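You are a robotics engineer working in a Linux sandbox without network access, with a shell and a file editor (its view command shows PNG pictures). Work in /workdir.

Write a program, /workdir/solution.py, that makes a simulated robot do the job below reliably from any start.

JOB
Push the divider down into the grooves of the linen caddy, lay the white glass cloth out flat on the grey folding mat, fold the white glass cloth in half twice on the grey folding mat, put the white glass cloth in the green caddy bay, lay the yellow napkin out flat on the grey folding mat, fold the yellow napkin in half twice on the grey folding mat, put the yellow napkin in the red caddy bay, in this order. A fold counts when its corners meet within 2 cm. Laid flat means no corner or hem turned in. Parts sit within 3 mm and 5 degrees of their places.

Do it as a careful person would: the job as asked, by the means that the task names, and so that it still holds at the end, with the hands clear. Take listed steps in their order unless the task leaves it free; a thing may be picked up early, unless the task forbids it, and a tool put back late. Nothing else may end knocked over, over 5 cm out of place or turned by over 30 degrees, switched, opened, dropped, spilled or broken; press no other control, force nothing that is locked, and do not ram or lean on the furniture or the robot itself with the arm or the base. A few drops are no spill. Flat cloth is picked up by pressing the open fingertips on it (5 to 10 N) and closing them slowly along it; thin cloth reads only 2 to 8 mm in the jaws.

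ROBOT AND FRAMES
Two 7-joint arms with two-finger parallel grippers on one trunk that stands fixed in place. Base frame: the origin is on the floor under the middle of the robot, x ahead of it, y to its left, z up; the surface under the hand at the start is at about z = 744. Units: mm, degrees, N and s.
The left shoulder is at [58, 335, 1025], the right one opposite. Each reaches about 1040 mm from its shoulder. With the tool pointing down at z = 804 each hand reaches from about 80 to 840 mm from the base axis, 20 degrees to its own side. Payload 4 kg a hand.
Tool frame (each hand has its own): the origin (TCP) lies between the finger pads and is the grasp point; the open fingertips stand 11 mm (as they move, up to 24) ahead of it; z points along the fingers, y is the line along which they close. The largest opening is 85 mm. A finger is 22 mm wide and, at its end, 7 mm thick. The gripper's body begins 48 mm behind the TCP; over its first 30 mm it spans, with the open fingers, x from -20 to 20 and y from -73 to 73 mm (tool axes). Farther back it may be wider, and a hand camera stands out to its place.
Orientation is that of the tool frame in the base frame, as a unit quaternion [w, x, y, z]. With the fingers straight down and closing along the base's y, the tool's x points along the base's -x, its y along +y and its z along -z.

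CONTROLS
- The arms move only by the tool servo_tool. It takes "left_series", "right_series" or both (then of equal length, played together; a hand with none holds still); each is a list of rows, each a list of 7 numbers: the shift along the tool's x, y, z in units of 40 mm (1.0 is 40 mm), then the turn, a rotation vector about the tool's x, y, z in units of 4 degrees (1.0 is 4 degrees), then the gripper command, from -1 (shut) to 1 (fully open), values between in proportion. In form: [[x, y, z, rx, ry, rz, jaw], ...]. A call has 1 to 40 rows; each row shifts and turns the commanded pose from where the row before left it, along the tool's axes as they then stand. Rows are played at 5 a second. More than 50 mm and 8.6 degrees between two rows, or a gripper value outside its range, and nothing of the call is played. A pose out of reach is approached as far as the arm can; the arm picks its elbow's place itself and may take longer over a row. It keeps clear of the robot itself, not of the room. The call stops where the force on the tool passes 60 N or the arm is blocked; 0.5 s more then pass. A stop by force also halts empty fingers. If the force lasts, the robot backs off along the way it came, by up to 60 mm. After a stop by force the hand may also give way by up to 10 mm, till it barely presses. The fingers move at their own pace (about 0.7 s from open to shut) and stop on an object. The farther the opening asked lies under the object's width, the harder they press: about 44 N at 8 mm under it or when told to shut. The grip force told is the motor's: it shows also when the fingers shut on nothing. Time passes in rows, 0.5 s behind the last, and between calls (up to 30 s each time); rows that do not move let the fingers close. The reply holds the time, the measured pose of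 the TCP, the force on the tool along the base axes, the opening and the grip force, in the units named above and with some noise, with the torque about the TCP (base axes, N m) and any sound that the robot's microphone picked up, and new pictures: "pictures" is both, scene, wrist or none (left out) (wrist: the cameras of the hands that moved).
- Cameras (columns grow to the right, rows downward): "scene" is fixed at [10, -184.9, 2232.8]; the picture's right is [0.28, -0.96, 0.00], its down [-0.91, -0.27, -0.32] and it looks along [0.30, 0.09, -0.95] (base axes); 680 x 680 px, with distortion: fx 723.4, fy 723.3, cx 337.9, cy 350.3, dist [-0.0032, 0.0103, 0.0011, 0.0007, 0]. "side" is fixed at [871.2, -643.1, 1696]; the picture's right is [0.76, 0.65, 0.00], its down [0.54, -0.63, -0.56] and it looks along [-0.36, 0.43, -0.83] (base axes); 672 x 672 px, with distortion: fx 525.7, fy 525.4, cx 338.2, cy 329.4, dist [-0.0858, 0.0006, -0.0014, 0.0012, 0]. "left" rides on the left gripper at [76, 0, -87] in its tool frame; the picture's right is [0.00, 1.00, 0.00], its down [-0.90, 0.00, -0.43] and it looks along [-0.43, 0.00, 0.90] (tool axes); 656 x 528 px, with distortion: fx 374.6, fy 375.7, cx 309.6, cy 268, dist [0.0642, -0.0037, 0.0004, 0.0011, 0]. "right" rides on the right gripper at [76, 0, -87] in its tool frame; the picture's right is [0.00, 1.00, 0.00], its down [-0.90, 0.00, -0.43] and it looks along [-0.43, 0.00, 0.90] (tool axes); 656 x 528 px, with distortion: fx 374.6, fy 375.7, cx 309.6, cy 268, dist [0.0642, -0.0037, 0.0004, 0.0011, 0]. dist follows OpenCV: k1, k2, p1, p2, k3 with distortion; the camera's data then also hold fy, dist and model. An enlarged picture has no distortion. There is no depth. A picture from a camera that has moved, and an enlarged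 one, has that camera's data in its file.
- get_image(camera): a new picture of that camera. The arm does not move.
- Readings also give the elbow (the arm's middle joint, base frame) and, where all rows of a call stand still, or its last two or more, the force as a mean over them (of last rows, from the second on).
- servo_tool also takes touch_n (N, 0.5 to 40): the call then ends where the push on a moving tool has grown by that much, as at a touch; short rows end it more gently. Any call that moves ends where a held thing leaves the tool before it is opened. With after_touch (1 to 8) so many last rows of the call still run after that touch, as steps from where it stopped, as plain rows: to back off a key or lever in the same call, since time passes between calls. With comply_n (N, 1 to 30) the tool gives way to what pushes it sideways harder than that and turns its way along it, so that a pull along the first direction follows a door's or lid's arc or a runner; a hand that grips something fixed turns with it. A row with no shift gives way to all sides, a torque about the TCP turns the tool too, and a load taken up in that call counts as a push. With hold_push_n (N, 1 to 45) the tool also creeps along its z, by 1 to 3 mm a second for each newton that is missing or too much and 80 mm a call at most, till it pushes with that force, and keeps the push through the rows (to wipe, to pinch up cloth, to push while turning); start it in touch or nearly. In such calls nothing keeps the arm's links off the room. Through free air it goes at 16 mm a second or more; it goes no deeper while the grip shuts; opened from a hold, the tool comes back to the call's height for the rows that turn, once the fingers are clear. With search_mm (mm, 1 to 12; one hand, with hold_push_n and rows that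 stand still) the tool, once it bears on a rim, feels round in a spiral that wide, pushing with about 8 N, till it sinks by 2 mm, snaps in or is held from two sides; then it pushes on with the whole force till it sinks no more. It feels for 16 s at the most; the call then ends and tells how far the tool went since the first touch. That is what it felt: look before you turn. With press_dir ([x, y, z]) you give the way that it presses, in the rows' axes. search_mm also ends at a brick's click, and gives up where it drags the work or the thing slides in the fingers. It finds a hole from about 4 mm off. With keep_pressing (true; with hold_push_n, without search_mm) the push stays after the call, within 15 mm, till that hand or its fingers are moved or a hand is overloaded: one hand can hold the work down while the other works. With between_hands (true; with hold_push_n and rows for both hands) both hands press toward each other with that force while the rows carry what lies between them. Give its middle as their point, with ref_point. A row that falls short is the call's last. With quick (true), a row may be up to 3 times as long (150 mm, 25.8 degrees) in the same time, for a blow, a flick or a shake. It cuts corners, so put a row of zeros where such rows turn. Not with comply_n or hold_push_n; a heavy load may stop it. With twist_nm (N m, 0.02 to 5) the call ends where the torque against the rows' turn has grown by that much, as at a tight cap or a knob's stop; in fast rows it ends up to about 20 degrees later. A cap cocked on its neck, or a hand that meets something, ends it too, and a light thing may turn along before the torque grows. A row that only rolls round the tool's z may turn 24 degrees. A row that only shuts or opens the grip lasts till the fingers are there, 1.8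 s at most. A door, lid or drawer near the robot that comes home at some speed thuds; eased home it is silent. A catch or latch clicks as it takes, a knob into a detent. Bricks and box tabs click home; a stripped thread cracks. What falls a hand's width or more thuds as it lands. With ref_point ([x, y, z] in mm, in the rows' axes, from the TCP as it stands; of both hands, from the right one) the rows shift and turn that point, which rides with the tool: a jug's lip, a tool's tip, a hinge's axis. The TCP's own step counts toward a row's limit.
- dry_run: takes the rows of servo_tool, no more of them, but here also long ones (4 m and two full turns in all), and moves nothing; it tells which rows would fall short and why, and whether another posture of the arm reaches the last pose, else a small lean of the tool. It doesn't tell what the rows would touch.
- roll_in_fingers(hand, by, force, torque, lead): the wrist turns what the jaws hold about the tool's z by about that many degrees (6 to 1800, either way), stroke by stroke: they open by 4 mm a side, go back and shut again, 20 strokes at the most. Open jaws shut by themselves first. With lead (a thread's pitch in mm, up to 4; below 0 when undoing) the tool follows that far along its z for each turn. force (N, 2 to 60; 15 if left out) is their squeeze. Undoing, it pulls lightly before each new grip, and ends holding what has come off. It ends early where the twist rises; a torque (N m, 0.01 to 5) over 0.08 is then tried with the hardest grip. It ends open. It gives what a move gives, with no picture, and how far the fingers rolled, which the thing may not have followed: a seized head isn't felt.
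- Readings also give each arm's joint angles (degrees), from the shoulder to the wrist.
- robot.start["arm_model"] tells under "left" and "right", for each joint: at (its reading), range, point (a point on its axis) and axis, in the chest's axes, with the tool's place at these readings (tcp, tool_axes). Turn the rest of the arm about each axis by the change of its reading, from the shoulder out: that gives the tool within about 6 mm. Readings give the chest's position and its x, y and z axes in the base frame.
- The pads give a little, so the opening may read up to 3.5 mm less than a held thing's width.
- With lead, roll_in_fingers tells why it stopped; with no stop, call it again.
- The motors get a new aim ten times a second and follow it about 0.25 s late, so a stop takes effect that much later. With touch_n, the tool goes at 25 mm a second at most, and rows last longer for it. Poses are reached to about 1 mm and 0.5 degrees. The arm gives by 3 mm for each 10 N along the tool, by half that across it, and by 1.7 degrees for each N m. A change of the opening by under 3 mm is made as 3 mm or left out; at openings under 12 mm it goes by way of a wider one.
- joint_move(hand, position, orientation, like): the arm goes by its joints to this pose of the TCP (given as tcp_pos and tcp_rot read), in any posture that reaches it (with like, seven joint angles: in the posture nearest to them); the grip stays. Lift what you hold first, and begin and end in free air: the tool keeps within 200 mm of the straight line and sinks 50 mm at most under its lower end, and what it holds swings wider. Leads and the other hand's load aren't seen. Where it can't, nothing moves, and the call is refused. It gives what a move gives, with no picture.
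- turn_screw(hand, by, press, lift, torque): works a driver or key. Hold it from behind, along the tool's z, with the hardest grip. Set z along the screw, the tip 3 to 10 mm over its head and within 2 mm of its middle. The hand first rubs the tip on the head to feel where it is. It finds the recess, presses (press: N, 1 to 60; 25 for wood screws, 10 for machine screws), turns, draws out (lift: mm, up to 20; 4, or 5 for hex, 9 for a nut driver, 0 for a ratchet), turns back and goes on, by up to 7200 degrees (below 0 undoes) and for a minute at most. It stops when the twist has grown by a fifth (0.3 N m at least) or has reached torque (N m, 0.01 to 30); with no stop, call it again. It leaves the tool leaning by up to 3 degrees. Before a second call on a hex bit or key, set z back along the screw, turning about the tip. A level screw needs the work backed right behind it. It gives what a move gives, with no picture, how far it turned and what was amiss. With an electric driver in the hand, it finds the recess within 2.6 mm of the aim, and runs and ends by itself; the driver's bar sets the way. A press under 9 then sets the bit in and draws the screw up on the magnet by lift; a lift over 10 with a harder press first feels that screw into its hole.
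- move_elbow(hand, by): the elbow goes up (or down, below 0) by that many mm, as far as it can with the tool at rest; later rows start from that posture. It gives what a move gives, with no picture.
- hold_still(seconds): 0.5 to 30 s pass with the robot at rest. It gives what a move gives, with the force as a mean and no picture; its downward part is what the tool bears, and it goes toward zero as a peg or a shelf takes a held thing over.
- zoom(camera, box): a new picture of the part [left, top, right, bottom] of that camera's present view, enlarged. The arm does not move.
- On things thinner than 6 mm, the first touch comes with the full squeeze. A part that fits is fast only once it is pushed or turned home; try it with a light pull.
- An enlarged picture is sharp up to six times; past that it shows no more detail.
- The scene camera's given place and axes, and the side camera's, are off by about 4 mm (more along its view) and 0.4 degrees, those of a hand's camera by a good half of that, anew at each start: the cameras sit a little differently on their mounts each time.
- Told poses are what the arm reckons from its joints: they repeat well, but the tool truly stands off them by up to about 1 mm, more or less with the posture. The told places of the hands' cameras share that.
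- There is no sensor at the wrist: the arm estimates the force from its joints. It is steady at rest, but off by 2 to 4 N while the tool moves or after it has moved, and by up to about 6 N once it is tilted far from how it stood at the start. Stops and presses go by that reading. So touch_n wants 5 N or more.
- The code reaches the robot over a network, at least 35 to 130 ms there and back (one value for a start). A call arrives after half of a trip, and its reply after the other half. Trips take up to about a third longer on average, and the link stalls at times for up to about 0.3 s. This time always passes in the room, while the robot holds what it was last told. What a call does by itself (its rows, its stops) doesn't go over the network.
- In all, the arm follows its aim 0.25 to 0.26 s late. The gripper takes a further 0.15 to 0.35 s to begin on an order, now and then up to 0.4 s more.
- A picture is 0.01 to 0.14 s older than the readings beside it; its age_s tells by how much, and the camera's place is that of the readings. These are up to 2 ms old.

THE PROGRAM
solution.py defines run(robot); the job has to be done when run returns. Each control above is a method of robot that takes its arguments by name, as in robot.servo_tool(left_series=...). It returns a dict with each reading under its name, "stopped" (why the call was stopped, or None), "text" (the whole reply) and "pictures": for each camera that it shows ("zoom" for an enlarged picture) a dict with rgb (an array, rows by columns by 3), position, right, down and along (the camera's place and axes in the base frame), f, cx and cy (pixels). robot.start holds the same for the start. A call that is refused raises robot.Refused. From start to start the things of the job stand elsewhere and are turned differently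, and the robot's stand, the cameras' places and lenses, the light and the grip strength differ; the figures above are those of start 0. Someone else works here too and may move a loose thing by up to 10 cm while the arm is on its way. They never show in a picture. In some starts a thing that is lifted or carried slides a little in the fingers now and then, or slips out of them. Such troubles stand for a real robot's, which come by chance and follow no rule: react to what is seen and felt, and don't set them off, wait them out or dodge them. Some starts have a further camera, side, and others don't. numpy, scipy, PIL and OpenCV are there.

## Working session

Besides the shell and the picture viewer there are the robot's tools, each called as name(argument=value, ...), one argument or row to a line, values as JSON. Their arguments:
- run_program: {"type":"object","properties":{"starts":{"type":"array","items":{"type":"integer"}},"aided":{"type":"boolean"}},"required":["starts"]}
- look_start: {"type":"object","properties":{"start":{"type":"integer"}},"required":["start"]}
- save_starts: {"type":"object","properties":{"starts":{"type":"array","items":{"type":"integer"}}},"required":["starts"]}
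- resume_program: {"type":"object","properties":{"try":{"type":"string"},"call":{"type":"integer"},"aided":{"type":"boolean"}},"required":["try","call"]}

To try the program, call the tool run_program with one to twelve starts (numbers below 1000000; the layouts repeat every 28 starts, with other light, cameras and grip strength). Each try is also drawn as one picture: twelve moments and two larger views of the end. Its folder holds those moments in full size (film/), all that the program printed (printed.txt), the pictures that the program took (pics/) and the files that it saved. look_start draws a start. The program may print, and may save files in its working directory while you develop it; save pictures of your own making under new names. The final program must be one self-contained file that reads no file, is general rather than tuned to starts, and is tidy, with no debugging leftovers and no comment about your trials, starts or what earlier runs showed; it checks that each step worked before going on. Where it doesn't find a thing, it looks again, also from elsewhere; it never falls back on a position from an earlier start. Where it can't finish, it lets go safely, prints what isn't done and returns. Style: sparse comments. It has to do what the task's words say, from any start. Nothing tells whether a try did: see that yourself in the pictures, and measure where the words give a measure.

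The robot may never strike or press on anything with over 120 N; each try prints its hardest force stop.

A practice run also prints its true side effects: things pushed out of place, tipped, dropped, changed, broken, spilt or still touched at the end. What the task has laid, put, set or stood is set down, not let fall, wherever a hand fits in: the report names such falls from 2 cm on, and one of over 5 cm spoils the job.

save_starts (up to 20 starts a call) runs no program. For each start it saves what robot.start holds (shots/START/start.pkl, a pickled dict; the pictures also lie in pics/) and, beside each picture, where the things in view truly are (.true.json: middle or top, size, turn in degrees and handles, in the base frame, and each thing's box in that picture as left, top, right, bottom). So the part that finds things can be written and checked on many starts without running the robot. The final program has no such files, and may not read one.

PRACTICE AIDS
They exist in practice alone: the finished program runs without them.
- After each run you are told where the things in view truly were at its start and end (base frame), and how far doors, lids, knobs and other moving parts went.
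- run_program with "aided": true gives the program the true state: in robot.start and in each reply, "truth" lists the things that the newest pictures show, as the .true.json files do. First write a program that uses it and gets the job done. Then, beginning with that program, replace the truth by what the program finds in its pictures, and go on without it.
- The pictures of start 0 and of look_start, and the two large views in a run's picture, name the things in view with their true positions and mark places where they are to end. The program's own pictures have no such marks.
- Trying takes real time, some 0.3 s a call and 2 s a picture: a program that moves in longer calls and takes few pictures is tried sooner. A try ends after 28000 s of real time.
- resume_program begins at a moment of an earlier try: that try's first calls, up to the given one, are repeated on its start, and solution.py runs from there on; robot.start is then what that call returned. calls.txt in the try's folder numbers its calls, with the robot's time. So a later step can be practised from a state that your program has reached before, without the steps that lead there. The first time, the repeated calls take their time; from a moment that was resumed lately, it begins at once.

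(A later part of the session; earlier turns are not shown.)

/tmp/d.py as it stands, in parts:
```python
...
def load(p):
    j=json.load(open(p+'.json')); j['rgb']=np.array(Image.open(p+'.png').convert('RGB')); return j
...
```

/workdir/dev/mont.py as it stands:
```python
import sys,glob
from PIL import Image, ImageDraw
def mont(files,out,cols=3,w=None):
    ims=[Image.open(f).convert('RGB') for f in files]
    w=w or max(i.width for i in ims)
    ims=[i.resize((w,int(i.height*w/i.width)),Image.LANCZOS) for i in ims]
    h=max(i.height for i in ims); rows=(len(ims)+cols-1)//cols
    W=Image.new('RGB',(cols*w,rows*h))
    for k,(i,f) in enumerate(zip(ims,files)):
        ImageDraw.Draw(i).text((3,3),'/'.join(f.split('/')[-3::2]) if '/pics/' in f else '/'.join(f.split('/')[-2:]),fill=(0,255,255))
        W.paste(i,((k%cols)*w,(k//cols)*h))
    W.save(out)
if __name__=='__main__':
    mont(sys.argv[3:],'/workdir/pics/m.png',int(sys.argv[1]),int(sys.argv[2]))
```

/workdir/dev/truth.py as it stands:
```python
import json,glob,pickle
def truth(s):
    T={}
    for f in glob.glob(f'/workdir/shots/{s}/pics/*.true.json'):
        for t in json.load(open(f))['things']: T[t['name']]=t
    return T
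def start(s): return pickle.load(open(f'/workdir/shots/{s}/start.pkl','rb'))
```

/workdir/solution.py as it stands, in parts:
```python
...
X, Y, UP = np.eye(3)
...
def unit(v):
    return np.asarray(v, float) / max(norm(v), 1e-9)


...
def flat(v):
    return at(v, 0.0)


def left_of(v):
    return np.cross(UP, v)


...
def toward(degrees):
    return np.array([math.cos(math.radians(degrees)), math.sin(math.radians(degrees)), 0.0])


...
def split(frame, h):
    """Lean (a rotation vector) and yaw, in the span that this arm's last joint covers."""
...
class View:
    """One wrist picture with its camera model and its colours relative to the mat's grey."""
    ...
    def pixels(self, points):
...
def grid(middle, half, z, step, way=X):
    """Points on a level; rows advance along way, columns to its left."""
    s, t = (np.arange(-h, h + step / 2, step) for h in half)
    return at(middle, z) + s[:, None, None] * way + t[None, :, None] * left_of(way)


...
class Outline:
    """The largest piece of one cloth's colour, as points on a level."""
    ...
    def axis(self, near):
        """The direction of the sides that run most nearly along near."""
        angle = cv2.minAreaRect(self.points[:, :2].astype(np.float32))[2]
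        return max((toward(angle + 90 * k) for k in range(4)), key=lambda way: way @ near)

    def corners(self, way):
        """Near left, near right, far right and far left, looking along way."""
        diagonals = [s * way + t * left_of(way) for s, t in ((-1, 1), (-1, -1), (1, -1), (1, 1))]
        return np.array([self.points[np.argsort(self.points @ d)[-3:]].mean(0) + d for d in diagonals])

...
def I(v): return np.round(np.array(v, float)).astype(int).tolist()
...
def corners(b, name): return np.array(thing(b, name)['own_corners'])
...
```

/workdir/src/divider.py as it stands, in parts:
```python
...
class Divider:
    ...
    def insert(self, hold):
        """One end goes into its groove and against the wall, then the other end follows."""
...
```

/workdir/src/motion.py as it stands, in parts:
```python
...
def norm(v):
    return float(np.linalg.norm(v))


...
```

```bash
cd /workdir && for x in 052_start3 052_start12 052_start16 057_start17 057_start20 057_start14 057_start16 058_start7 058_start15 058_start5 058_start10 058_start11 058_start13 058_start9; do echo == $x; grep -E "SPREAD" runs/$x/log.txt | grep -v draped | sed 's/^\[[0-9]*\] //; s/ at \[.*//' | tr -d , | tail -11 | awk '{print}' ; done | head -150
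```

```text
== 052_start3
white gripped a [19 -23 -11 15] b [-35 30 42 -37] SPREAD 89
white gate a [9 -26 -20 38] b [-29 19 36 -26] SPREAD 84
white down a [-12 -9 5 16] b [-26 27 39 -41] SPREAD 81
white see a [-13 -10 6 17] b [-26 27 40 -41] SPREAD 81
yellow see a [5 -6 -1 1] b [1 -1 -3 3] SPREAD 12
yellow gripped a [0 -1 1 1] b [5 -3 -4 2] SPREAD 10
yellow gate a [-5 2 3 1] b [5 -4 -3 2] SPREAD 12
yellow down a [-2 0 1 1] b [5 -4 -4 3] SPREAD 10
yellow see a [-2 0 1 2] b [6 -4 -4 3] SPREAD 11
== 052_start12
white see a [2 -4 -1 3] b [14 -5 -7 -1] SPREAD 21
white gripped a [2 -4 -1 3] b [14 -5 -7 -1] SPREAD 21
white gate a [1 -4 -1 3] b [15 -5 -8 -1] SPREAD 23
white down a [1 -4 0 3] b [14 -6 -7 -2] SPREAD 21
white see a [1 -4 0 3] b [14 -6 -7 -2] SPREAD 21
yellow see a [4 -4 -2 2] b [5 0 -2 -2] SPREAD 9
yellow gripped a [2 -4 -1 4] b [6 0 -3 -3] SPREAD 9
yellow gate a [-3 -2 1 5] b [6 -2 -3 -1] SPREAD 11
yellow down a [-4 -1 0 6] b [9 -2 -4 -4] SPREAD 16
yellow see a [-4 -1 -1 5] b [9 -2 -4 -4] SPREAD 16
== 052_start16
white see a [-1 -4 2 3] b [7 1 -1 -7] SPREAD 15
white gripped a [-4 -3 4 3] b [9 0 -1 -7] SPREAD 18
white gate a [-1 -4 3 2] b [10 0 -2 -8] SPREAD 18
white down a [-2 -5 2 5] b [11 0 -3 -8] SPREAD 20
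white see a [-2 -5 2 5] b [11 0 -3 -8] SPREAD 20
yellow see a [7 -5 0 -2] b [2 -3 1 0] SPREAD 15
yellow gripped a [5 -4 1 -1] b [4 -4 0 0] SPREAD 14
yellow gate a [-1 2 0 -1] b [6 -6 1 -1] SPREAD 14
yellow down a [-2 -2 1 2] b [9 -7 -2 -1] SPREAD 18
yellow see a [-1 -3 1 3] b [9 -7 -2 0] SPREAD 18
== 057_start17
white see a [1 -5 2 1] b [-4 8 4 -7] SPREAD 17
white gripped a [-12 0 6 6] b [9 4 0 -12] SPREAD 28
white gate a [-28 4 12 13] b [13 1 -1 -13] SPREAD 49
white down a [-28 6 10 12] b [15 1 0 -16] SPREAD 51
white see a [-28 5 10 12] b [15 1 0 -16] SPREAD 51
yellow see a [2 -3 -2 2] b [7 -6 -12 11] SPREAD 23
yellow gripped a [-1 -2 0 3] b [12 -8 -14 10] SPREAD 26
yellow gate a [-8 3 6 -1] b [10 -7 -13 10] SPREAD 27
yellow down a [-5 1 3 1] b [14 -10 -13 9] SPREAD 28
yellow see a [-4 0 2 2] b [14 -10 -13 9] SPREAD 27
== 057_start20
white see a [-1 -1 4 -2] b [-1 7 4 -9] SPREAD 17
white gripped a [-13 4 8 1] b [10 4 1 -14] SPREAD 28
white gate a [-15 7 7 1] b [8 5 3 -15] SPREAD 28
white down a [-16 10 5 1] b [9 4 4 -18] SPREAD 31
white see a [-15 9 4 1] b [10 5 4 -18] SPREAD 32
yellow see a [6 -5 -2 2] b [10 -5 -9 4] SPREAD 21
yellow gripped a [5 -5 -2 3] b [12 -6 -10 4] SPREAD 24
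yellow gate a [-4 0 4 1] b [13 -7 -10 4] SPREAD 25
yellow down a [-1 -2 1 2] b [16 -6 -11 2] SPREAD 27
yellow see a [-1 -2 0 2] b [16 -6 -11 2] SPREAD 27
== 057_start14
white see a [1 -4 1 2] b [6 2 1 -9] SPREAD 15
white gripped a [-3 -2 2 3] b [8 1 0 -9] SPREAD 18
white gate a [-2 -2 2 3] b [8 1 0 -10] SPREAD 19
white down a [-2 -3 -1 5] b [8 0 -1 -8] SPREAD 17
white see a [-1 -3 0 5] b [8 0 -1 -8] SPREAD 17
yellow see a [20 -17 -15 11] b [-1 -4 5 0] SPREAD 37
yellow gripped a [12 -15 -11 14] b [6 -6 3 -2] SPREAD 29
yellow gate a [4 -8 -10 14] b [11 -10 -2 0] SPREAD 24
yellow down a [11 -13 -11 13] b [9 -5 2 -6] SPREAD 27
yellow see a [10 -12 -12 13] b [9 -6 2 -6] SPREAD 27
== 057_start16
white see a [5 -8 -1 4] b [0 0 -2 2] SPREAD 14
white gripped a [3 -7 -1 4] b [2 -1 -2 2] SPREAD 12
white gate a [4 -7 -1 4] b [3 -1 -3 0] SPREAD 13
white down a [2 -4 -1 3] b [7 -3 -5 1] SPREAD 13
white see a [2 -4 -1 3] b [7 -4 -4 1] SPREAD 13
yellow see a [2 -6 1 3] b [2 -17 1 15] SPREAD 33
yellow gripped a [-1 -5 2 4] b [3 -18 0 15] SPREAD 34
yellow gate a [-6 7 3 -5] b [3 -18 2 14] SPREAD 34
yellow down a [-6 -1 4 3] b [5 -18 0 13] SPREAD 32
yellow see a [-6 -2 4 4] b [5 -18 0 13] SPREAD 32
== 058_start7
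white see a [8 -15 2 5] b [0 -8 -1 10] SPREAD 26
white gripped a [5 -13 4 5] b [-1 -8 -1 10] SPREAD 25
white gate a [-1 -10 5 6] b [-1 -8 -1 10] SPREAD 25
white down a [-7 -9 7 8] b [3 -9 -3 9] SPREAD 24
white see a [-6 -9 8 8] b [4 -9 -3 8] SPREAD 24
yellow see a [23 -15 -12 4] b [-12 2 12 -2] SPREAD 42
yellow see a [23 -15 -12 4] b [-5 0 9 -4] SPREAD 39
yellow gripped a [18 -11 -9 2] b [-4 -1 9 -3] SPREAD 30
yellow gate a [15 -7 -9 1] b [3 -5 4 -3] SPREAD 24
yellow down a [12 -7 -6 1] b [2 -1 3 -4] SPREAD 19
yellow see a [12 -7 -6 1] b [3 -2 3 -4] SPREAD 19
== 058_start15
white see a [1 -4 0 4] b [7 0 0 -6] SPREAD 13
white gripped a [-6 -2 3 6] b [12 -2 -2 -7] SPREAD 23
white gate a [-5 -3 2 5] b [12 -3 -2 -7] SPREAD 22
white down a [-2 -3 0 6] b [12 -3 -3 -6] SPREAD 19
white see a [-2 -3 0 6] b [12 -3 -3 -6] SPREAD 19
yellow see a [18 -17 -12 10] b [-3 -3 9 -4] SPREAD 34
yellow gripped a [17 -15 -11 9] b [-2 -3 9 -4] SPREAD 32
yellow gate a [12 -8 -10 6] b [7 -10 3 1] SPREAD 26
yellow down a [10 -6 -7 3] b [9 -14 3 2] SPREAD 28
yellow see a [10 -7 -7 3] b [10 -14 3 1] SPREAD 29
== 058_start5
white see a [-2 -1 1 2] b [6 3 1 -9] SPREAD 16
white gripped a [-2 -1 1 2] b [6 3 1 -9] SPREAD 16
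white gate a [-2 -3 2 3] b [5 2 2 -9] SPREAD 15
white down a [1 -4 0 4] b [6 2 0 -8] SPREAD 15
white see a [1 -4 0 4] b [6 2 0 -8] SPREAD 15
== 058_start10
white see a [4 -10 1 5] b [0 3 1 -4] SPREAD 17
white gripped a [3 -10 1 6] b [1 3 1 -4] SPREAD 18
white gate a [5 -9 0 4] b [4 3 0 -6] SPREAD 16
white down a [1 -6 1 5] b [7 -1 -2 -5] SPREAD 13
white see a [1 -7 0 6] b [7 -1 -1 -5] SPREAD 13
== 058_start11
white see a [3 -7 2 3] b [5 3 2 -9] SPREAD 15
white gripped a [3 -7 2 3] b [5 3 2 -9] SPREAD 15
white gate a [4 -6 1 1] b [5 3 1 -9] SPREAD 15
white down a [2 -6 0 3] b [7 0 -1 -6] SPREAD 14
white see a [2 -6 0 3] b [7 0 -1 -6] SPREAD 14
== 058_start13
white see a [1 -3 1 2] b [6 3 2 -11] SPREAD 17
white gripped a [-1 -3 2 2] b [6 4 2 -12] SPREAD 18
white gate a [1 -3 2 0] b [7 3 2 -11] SPREAD 18
white down a [2 -4 -1 3] b [7 1 1 -9] SPREAD 16
white see a [2 -5 -1 3] b [7 2 1 -10] SPREAD 16
== 058_start9
white see a [5 -12 1 6] b [3 5 -5 -3] SPREAD 20
white gripped a [2 -11 3 6] b [6 4 -6 -4] SPREAD 19
white gate a [5 -8 0 3] b [9 4 -6 -6] SPREAD 16
white down a [0 -6 1 5] b [11 -1 -6 -4] SPREAD 17
white see a [0 -6 1 5] b [11 -1 -6 -4] SPREAD 17
```

```bash
cd /workdir && timeout 250 python3 dev/shape.py; python3 - <<'E'
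import sys; sys.path.insert(0,'/workdir/dev')
from truth import *
import numpy as np
for s in (0,1,2,7):
    T=truth(s)
    for n in ('white glass cloth','yellow napkin'):
        C=np.array(T[n]['own_corners'])[:,:2]; u=(C[0]-C[1]); u/=np.linalg.norm(u); v=np.array([u[1],-u[0]])
        print(s,n,np.round((C-C.mean(0))@np.c_[v,u],1).tolist(), {k:v for k,v in T[n].items() if k not in('own_corners','box')} if s==0 else '')
E
python3 dev/mont.py 4 480 runs/058_start13/pics/093_zoom.png runs/058_start15/pics/*zoom.png runs/058_start7/pics/*zoom.png | tail -1
```

```text
white glass cloth
 edge 0 1 8 [  0.   -1.3  -3.9  -7.2  -9.6 -10.3  -9.5  -8.5  -7.6  -7.   -7.4  -6.7  -4.7  -1.5   0.5   1.3   0. ]
 edge 1 2 10 [ 0.  -0.6 -0.8 -0.3  0.8  2.4  4.3  5.8  6.2  6.3  5.6  4.   2.3  1.   0.4  0.1  0. ]
 edge 2 3 22 [ 0.   0.5  0.4 -0.1 -0.   1.7  4.8  7.9  9.6  9.8  8.   5.9  4.4  4.2  3.7  2.5  0. ]
 edge 3 0 18 [ 0.  -1.9 -3.8 -5.3 -5.5 -4.1 -3.9 -3.5 -3.  -2.9 -3.4 -3.9 -4.2 -4.  -3.  -1.5  0. ]
yellow napkin
 edge 0 1 5 [ 0.  -1.6 -2.4 -2.9 -3.2 -4.9 -6.3 -7.8 -8.8 -8.7 -6.7 -4.  -1.1  0.4  0.9  0.1  0. ]
 edge 1 2 17 [ 0.  -1.  -1.2 -1.5 -0.4  0.9  2.8  4.3  5.8  5.9  5.2  3.7  1.8  0.5 -0.2 -0.1  0. ]
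 edge 2 3 25 [ 0.  -0.1 -0.5 -1.  -0.2  2.   3.9  5.6  7.8  7.6  6.   3.8  1.6  0.7  0.6  0.   0. ]
 edge 3 0 2 [ 0.  -3.1 -4.7 -7.1 -7.7 -7.8 -5.9 -4.3 -4.6 -4.5 -4.1 -4.7 -4.8 -3.2 -2.5 -0.1  0. ]
0 white glass cloth [[-139.6, 184.9], [-139.6, -175.5], [139.1, -185.4], [140.1, 176.1]] {'name': 'white glass cloth', 'centre': [471.0, 290.0, 742.0], 'corners': [[319.0, 124.0, 738.0], [597.0, 101.0, 745.0], [615.0, 462.0, 741.0], [336.0, 484.0, 741.0]], 'top_z': 746.0, 'lies_open': 1.0}
0 yellow napkin [[-151.7, 154.3], [-151.7, -148.1], [152.2, -154.3], [151.2, 148.2]] {'name': 'yellow napkin', 'centre': [695.0, 288.0, 741.0], 'corners': [[524.0, 430.0, 741.0], [553.0, 129.0, 745.0], [856.0, 152.0, 741.0], [826.0, 453.0, 742.0]], 'top_z': 745.0, 'lies_open': 1.0}
1 white glass cloth [[-139.7, 184.3], [-139.7, -176.8], [140.2, -184.4], [139.2, 176.8]] 
1 yellow napkin [[-151.8, 153.9], [-151.8, -148.9], [152.3, -153.8], [151.3, 148.9]] 
2 white glass cloth [[-140.2, 184.4], [-140.2, -175.7], [140.7, -184.9], [139.7, 176.2]] 
2 yellow napkin [[-151.9, 154.2], [-151.9, -148.3], [151.9, -154.2], [151.9, 148.3]] 
7 white glass cloth [[-139.4, 185.5], [-139.4, -175.2], [138.9, -185.6], [139.9, 175.3]] 
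7 yellow napkin [[-151.7, 153.6], [-151.7, -148.3], [152.3, -154.0], [151.1, 148.7]] 
```

View /workdir/pics/m.png

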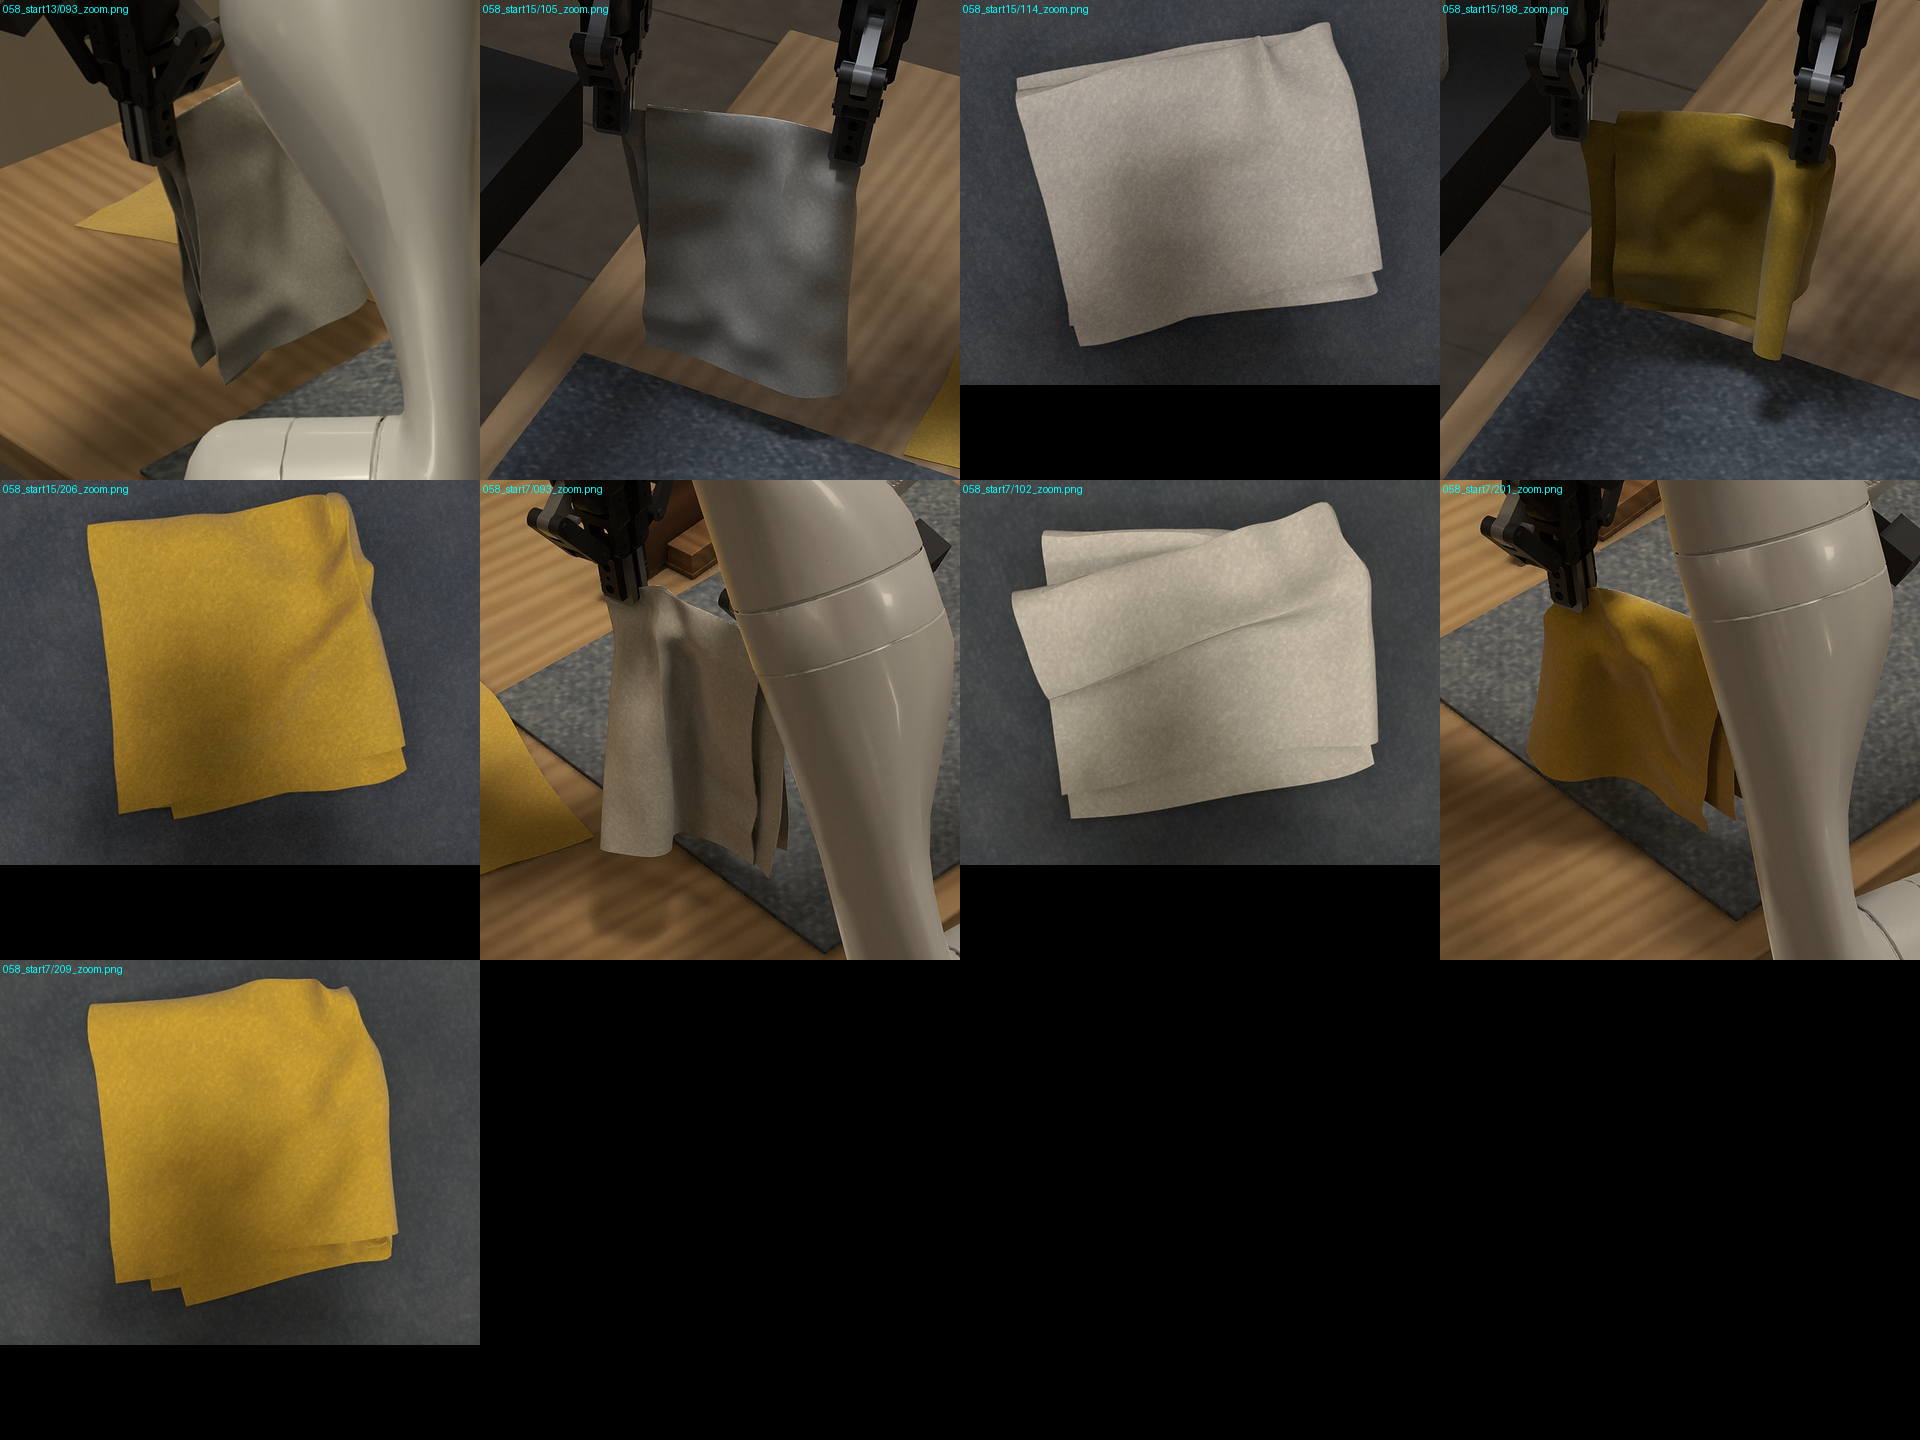

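```bash
cd /workdir && cat > dev/ex.py <<'E'
import sys,glob,pickle; sys.path.insert(0,'/workdir')
from solution import *
from PIL import Image, ImageDraw
tiles=[]
for run in sys.argv[2:]:
  for d in sorted(glob.glob(f'/workdir/runs/{run}_start*'),key=lambda d:int(d.split('start')[-1])):
    N=[pickle.load(open(f,'rb')) for f in sorted(glob.glob(d+'/note*.pkl'))]
    for i,n in enumerate(N):
        if n['tag']!='spots' or n['colour']!=sys.argv[1]: continue
        S,E=n['extra']; line=unit(flat(S-E)); m=N[i-1]; v=View(m['view']['picture'],m['view']['mount'],m['view']['grey'])
        res=next((k for k in N[i:] if k['tag']=='draped'),None)
        sp=max(norm(p-q) for p in res['C'] for q in res['C']) if res else -1
        G=grid(E+line*15,(30,110),746,.5,line)[::-1,::-1]; px=v.pixels(G).astype(np.float32)
        im=cv2.remap(np.asarray(m['view']['picture']['rgb']),px[...,0],px[...,1],cv2.INTER_CUBIC).astype(float)
        g=im[...,1]; lo,hi=np.percentile(g[:50],50)*.75,np.percentile(g[:70],99.5)
        I_=Image.fromarray(np.clip((g-lo)/(hi-lo)*255,0,255).astype(np.uint8)).convert('RGB'); dr=ImageDraw.Draw(I_)
        dr.rectangle([220-60,90-22,220-46,90+22],outline='red'); dr.rectangle([220+46,90-22,220+60,90+22],outline='red')
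        dr.text((3,108),f"{run}:{d.split('start')[-1]} -> {sp:.0f}",fill='lime'); tiles.append(I_)
w,h=tiles[0].size; M=Image.new('RGB',(4*w,-(-len(tiles)//4)*h))
for k,t in enumerate(tiles): M.paste(t,(k%4*w,k//4*h))
M.save('/workdir/pics/m.png')
E
python3 dev/ex.py yellow 052 057 058
```

```text
(no output)
```

View /workdir/pics/m.png

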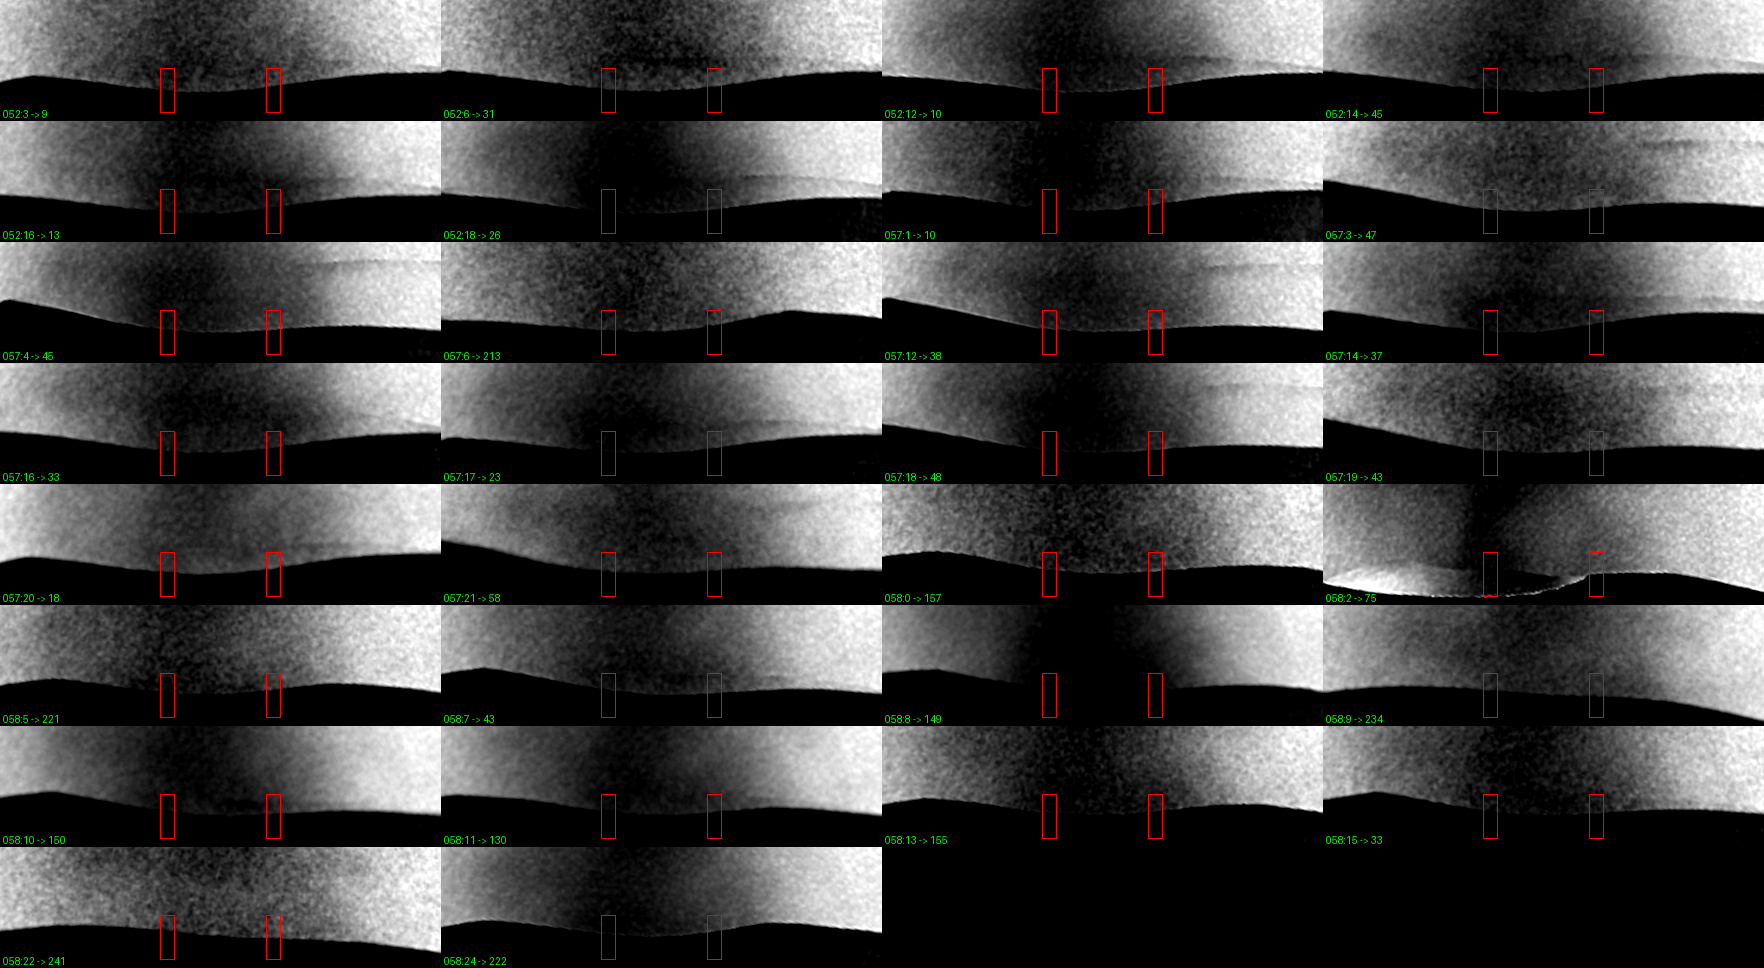

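```bash
cd /workdir && cat > dev/f1c.py <<'E'
import sys,glob,pickle; sys.path.insert(0,'/workdir')
from solution import *
for col,(D,B) in (('white',(280,360)),('yellow',(302,299))):
 for run in sys.argv[1:]:
  for d in sorted(glob.glob(f'/workdir/runs/{run}_start*'),key=lambda d:int(d.split('start')[-1])):
    N=[pickle.load(open(f,'rb')) for f in sorted(glob.glob(d+'/note*.pkl'))]
    for i,n in enumerate(N):
        if n['tag']!='spots' or n['colour']!=col: continue
        k=i-2
        while norm(N[k-1]['C'][0]-N[k-1]['C'][3])<70 and N[k-1]['tag']=='see': k-=1
        m=N[k]; f=N[k-1]; P=m['points'].astype(float); o=Outline.__new__(Outline); o.points=P; o.cell=2.25
        line=o.axis(toward(14)); s,t=(P@np.c_[line,left_of(line)]).T
        dl=np.ptp(s[t>t.max()-45])-D/2; dr=np.ptp(s[t<t.min()+45])-D/2; tm=(t.max()+t.min())/2; dm=np.ptp(s[abs(t-tm)<20])-D/2
        C=m['C']; v=unit(flat(C[1]+C[2]-C[0]-C[3])); M=np.array([np.cross(UP,v),v]).T
        res=next((k for k in N[i:] if k['tag']=='draped'),None); sp=max(norm(p-q) for p in res['C'] for q in res['C']) if res else -1
        # hem middle from the outline against the true middle of the lower hem
        m2=N[i-1]; o.points=m2['points'].astype(float); c=o.corners(line); C2=m2['C']
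        e=((c[0]+c[1])/2-(C2[2]+C2[3])/2)@v; e0=(n['extra'][1]-(C2[2]+C2[3])/2)@v
        print(col[0],run,d.split('start')[-1].rjust(2),'open',f['t']['lies_open'],f['t']['top_z'],I((C[3]-C[0])@M),I((C[2]-C[1])@M),'depth',I([dl,dm,dr]),'len',round(np.ptp(t)-B),'area %.2f'%(len(P)*2.25*2/D/B),'E %.1f was %.1f'%(e,e0),'->',round(sp))
E
python3 dev/f1c.py 057 058 | tr -d ,
```

```text
w 057  1 open 1.0 753.0 [2 7] [1 14] depth [2 3 4] len 9 area 1.02 E 0.9 was 0.3 -> 42
w 057  3 open 1.0 756.0 [5 -5] [-28 0] depth [3 16 10] len 0 area 1.03 E 3.7 was 5.1 -> 40
w 057  4 open 1.0 754.0 [4 5] [3 11] depth [0 4 6] len 8 area 1.02 E 0.2 was 0.1 -> 10
w 057  6 open 1.0 755.0 [7 -7] [-32 -5] depth [1 15 13] len 4 area 1.04 E 8.6 was 4.8 -> 43
w 057 12 open 1.0 755.0 [7 1] [-31 1] depth [4 17 17] len 3 area 1.07 E 0.2 was 2.6 -> 59
w 057 14 open 0.99 753.0 [4 5] [3 12] depth [1 4 5] len 9 area 1.02 E 1.2 was -0.0 -> 14
w 057 16 open 1.0 755.0 [6 10] [5 13] depth [2 3 7] len 11 area 1.02 E -0.8 was 0.5 -> 14
w 057 17 open 1.0 759.0 [-2 3] [3 13] depth [1 3 5] len 11 area 1.01 E 0.2 was 3.4 -> 17
w 057 18 open 0.99 753.0 [-4 10] [4 13] depth [4 4 5] len 8 area 1.02 E -3.9 was -3.4 -> 50
w 057 19 open 1.0 752.0 [-6 8] [4 15] depth [6 5 7] len 12 area 1.03 E -0.8 was -2.2 -> 19
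w 057 20 open 1.0 751.0 [2 4] [2 13] depth [2 6 7] len 9 area 1.03 E 0.8 was 0.5 -> 17
w 057 21 open 1.0 752.0 [2 6] [5 13] depth [3 5 7] len 10 area 1.03 E 1.1 was -0.2 -> 13
w 058  0 open 1.0 754.0 [4 4] [6 10] depth [1 4 6] len 10 area 1.01 E 1.7 was 2.7 -> 137
w 058  2 open 1.0 754.0 [4 6] [5 14] depth [1 4 6] len 10 area 1.02 E -0.3 was -0.8 -> 18
w 058  5 open 1.0 758.0 [-3 8] [8 13] depth [4 4 6] len 11 area 1.03 E -2.8 was -3.1 -> 16
w 058  7 open 1.0 753.0 [-2 11] [4 14] depth [6 4 7] len 13 area 1.04 E -2.7 was -2.4 -> 28
w 058  8 open 1.0 756.0 [4 6] [1 12] depth [1 4 7] len 10 area 1.02 E -3.2 was -1.3 -> 13
w 058  9 open 1.0 755.0 [-5 9] [5 16] depth [6 4 7] len 14 area 1.04 E -2.5 was -2.0 -> 20
w 058 10 open 1.0 752.0 [3 6] [5 13] depth [1 5 7] len 13 area 1.03 E 0.4 was -0.5 -> 18
w 058 11 open 1.0 752.0 [4 4] [5 11] depth [2 5 6] len 12 area 1.03 E 0.1 was -0.7 -> 16
w 058 13 open 0.99 759.0 [-4 8] [6 13] depth [6 4 7] len 11 area 1.03 E -1.2 was -2.8 -> 17
w 058 15 open 0.99 753.0 [-4 6] [7 14] depth [5 5 4] len 10 area 1.03 E -0.2 was -2.8 -> 13
w 058 22 open 0.99 757.0 [5 7] [7 12] depth [3 5 7] len 13 area 1.03 E -1.2 was -0.4 -> 224
w 058 24 open 1.0 755.0 [1 6] [6 13] depth [3 4 6] len 11 area 1.03 E 0.9 was -1.4 -> 15
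y 057  1 open 1.0 752.0 [8 3] [3 6] depth [-1 0 -4] len 6 area 0.97 E 1.9 was 3.5 -> 10
y 057  3 open 1.0 752.0 [9 -10] [-30 -7] depth [-1 12 13] len 9 area 1.02 E 2.0 was 11.2 -> 47
y 057  4 open 1.0 752.0 [12 -14] [-32 -7] depth [-2 9 12] len 8 area 1.01 E -0.1 was 10.8 -> 45
y 057  6 open 1.0 753.0 [5 17] [19 15] depth [-2 0 -9] len 12 area 0.97 E -10.6 was -3.7 -> 213
y 057 12 open 0.99 753.0 [12 -14] [-32 -7] depth [-2 10 13] len 8 area 1.01 E -0.2 was 10.8 -> 38
y 057 14 open 0.99 752.0 [9 -1] [-3 -1] depth [-2 -1 -3] len 2 area 0.96 E 4.0 was 5.5 -> 37
y 057 16 open 1.0 752.0 [-6 11] [5 13] depth [-5 2 -1] len 11 area 0.99 E -0.8 was 0.6 -> 33
y 057 17 open 1.0 752.0 [8 2] [4 6] depth [-2 -1 -2] len 6 area 0.97 E 3.7 was 2.9 -> 23
y 057 18 open 1.0 751.0 [8 -11] [-30 -6] depth [-2 9 9] len 8 area 1.01 E -0.5 was 9.2 -> 48
y 057 19 open 1.0 754.0 [13 -11] [-32 -7] depth [-1 10 13] len 8 area 1.01 E 2.0 was 12.1 -> 43
y 057 20 open 1.0 753.0 [8 6] [4 7] depth [-1 0 -1] len 8 area 0.98 E 1.8 was 2.9 -> 18
y 057 21 open 1.0 752.0 [9 -13] [-32 -11] depth [-3 8 12] len 6 area 1.00 E 2.3 was 14.0 -> 58
y 058  0 open 1.0 753.0 [10 0] [5 5] depth [0 0 -2] len 7 area 0.98 E 3.4 was 4.1 -> 157
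y 058  2 open 0.99 763.0 [16 22] [38 4] depth [1 -6 -6] len -6 area 0.89 E -1.1 was -4.0 -> 75
y 058  5 open 1.0 752.0 [8 5] [6 -1] depth [-1 0 -1] len 8 area 0.97 E 2.8 was 3.7 -> 221
y 058  7 open 1.0 752.0 [8 0] [1 4] depth [-1 0 -1] len 6 area 0.98 E 3.0 was 3.6 -> 43
y 058  8 open 0.98 759.0 [13 3] [8 6] depth [-1 0 -1] len 6 area 0.97 E 1.0 was 2.8 -> 149
y 058  9 open 1.0 755.0 [3 17] [36 22] depth [-2 -2 13] len 16 area 1.02 E -15.4 was -7.6 -> 234
y 058 10 open 1.0 753.0 [8 1] [2 5] depth [0 0 -2] len 8 area 0.98 E 2.2 was 4.0 -> 150
y 058 11 open 1.0 750.0 [1 4] [2 3] depth [-3 0 -2] len 8 area 0.97 E 1.7 was 2.0 -> 130
y 058 13 open 1.0 749.0 [5 8] [5 6] depth [-2 1 -2] len 10 area 0.98 E -1.1 was 1.0 -> 155
y 058 15 open 1.0 752.0 [9 0] [1 3] depth [0 -1 -3] len 7 area 0.98 E 4.5 was 4.8 -> 33
y 058 22 open 1.0 752.0 [5 19] [39 22] depth [1 0 13] len 18 area 1.02 E -13.8 was -11.3 -> 241
y 058 24 open 1.0 754.0 [5 2] [6 1] depth [-3 0 -1] len 8 area 0.97 E 5.3 was 5.5 -> 222
```

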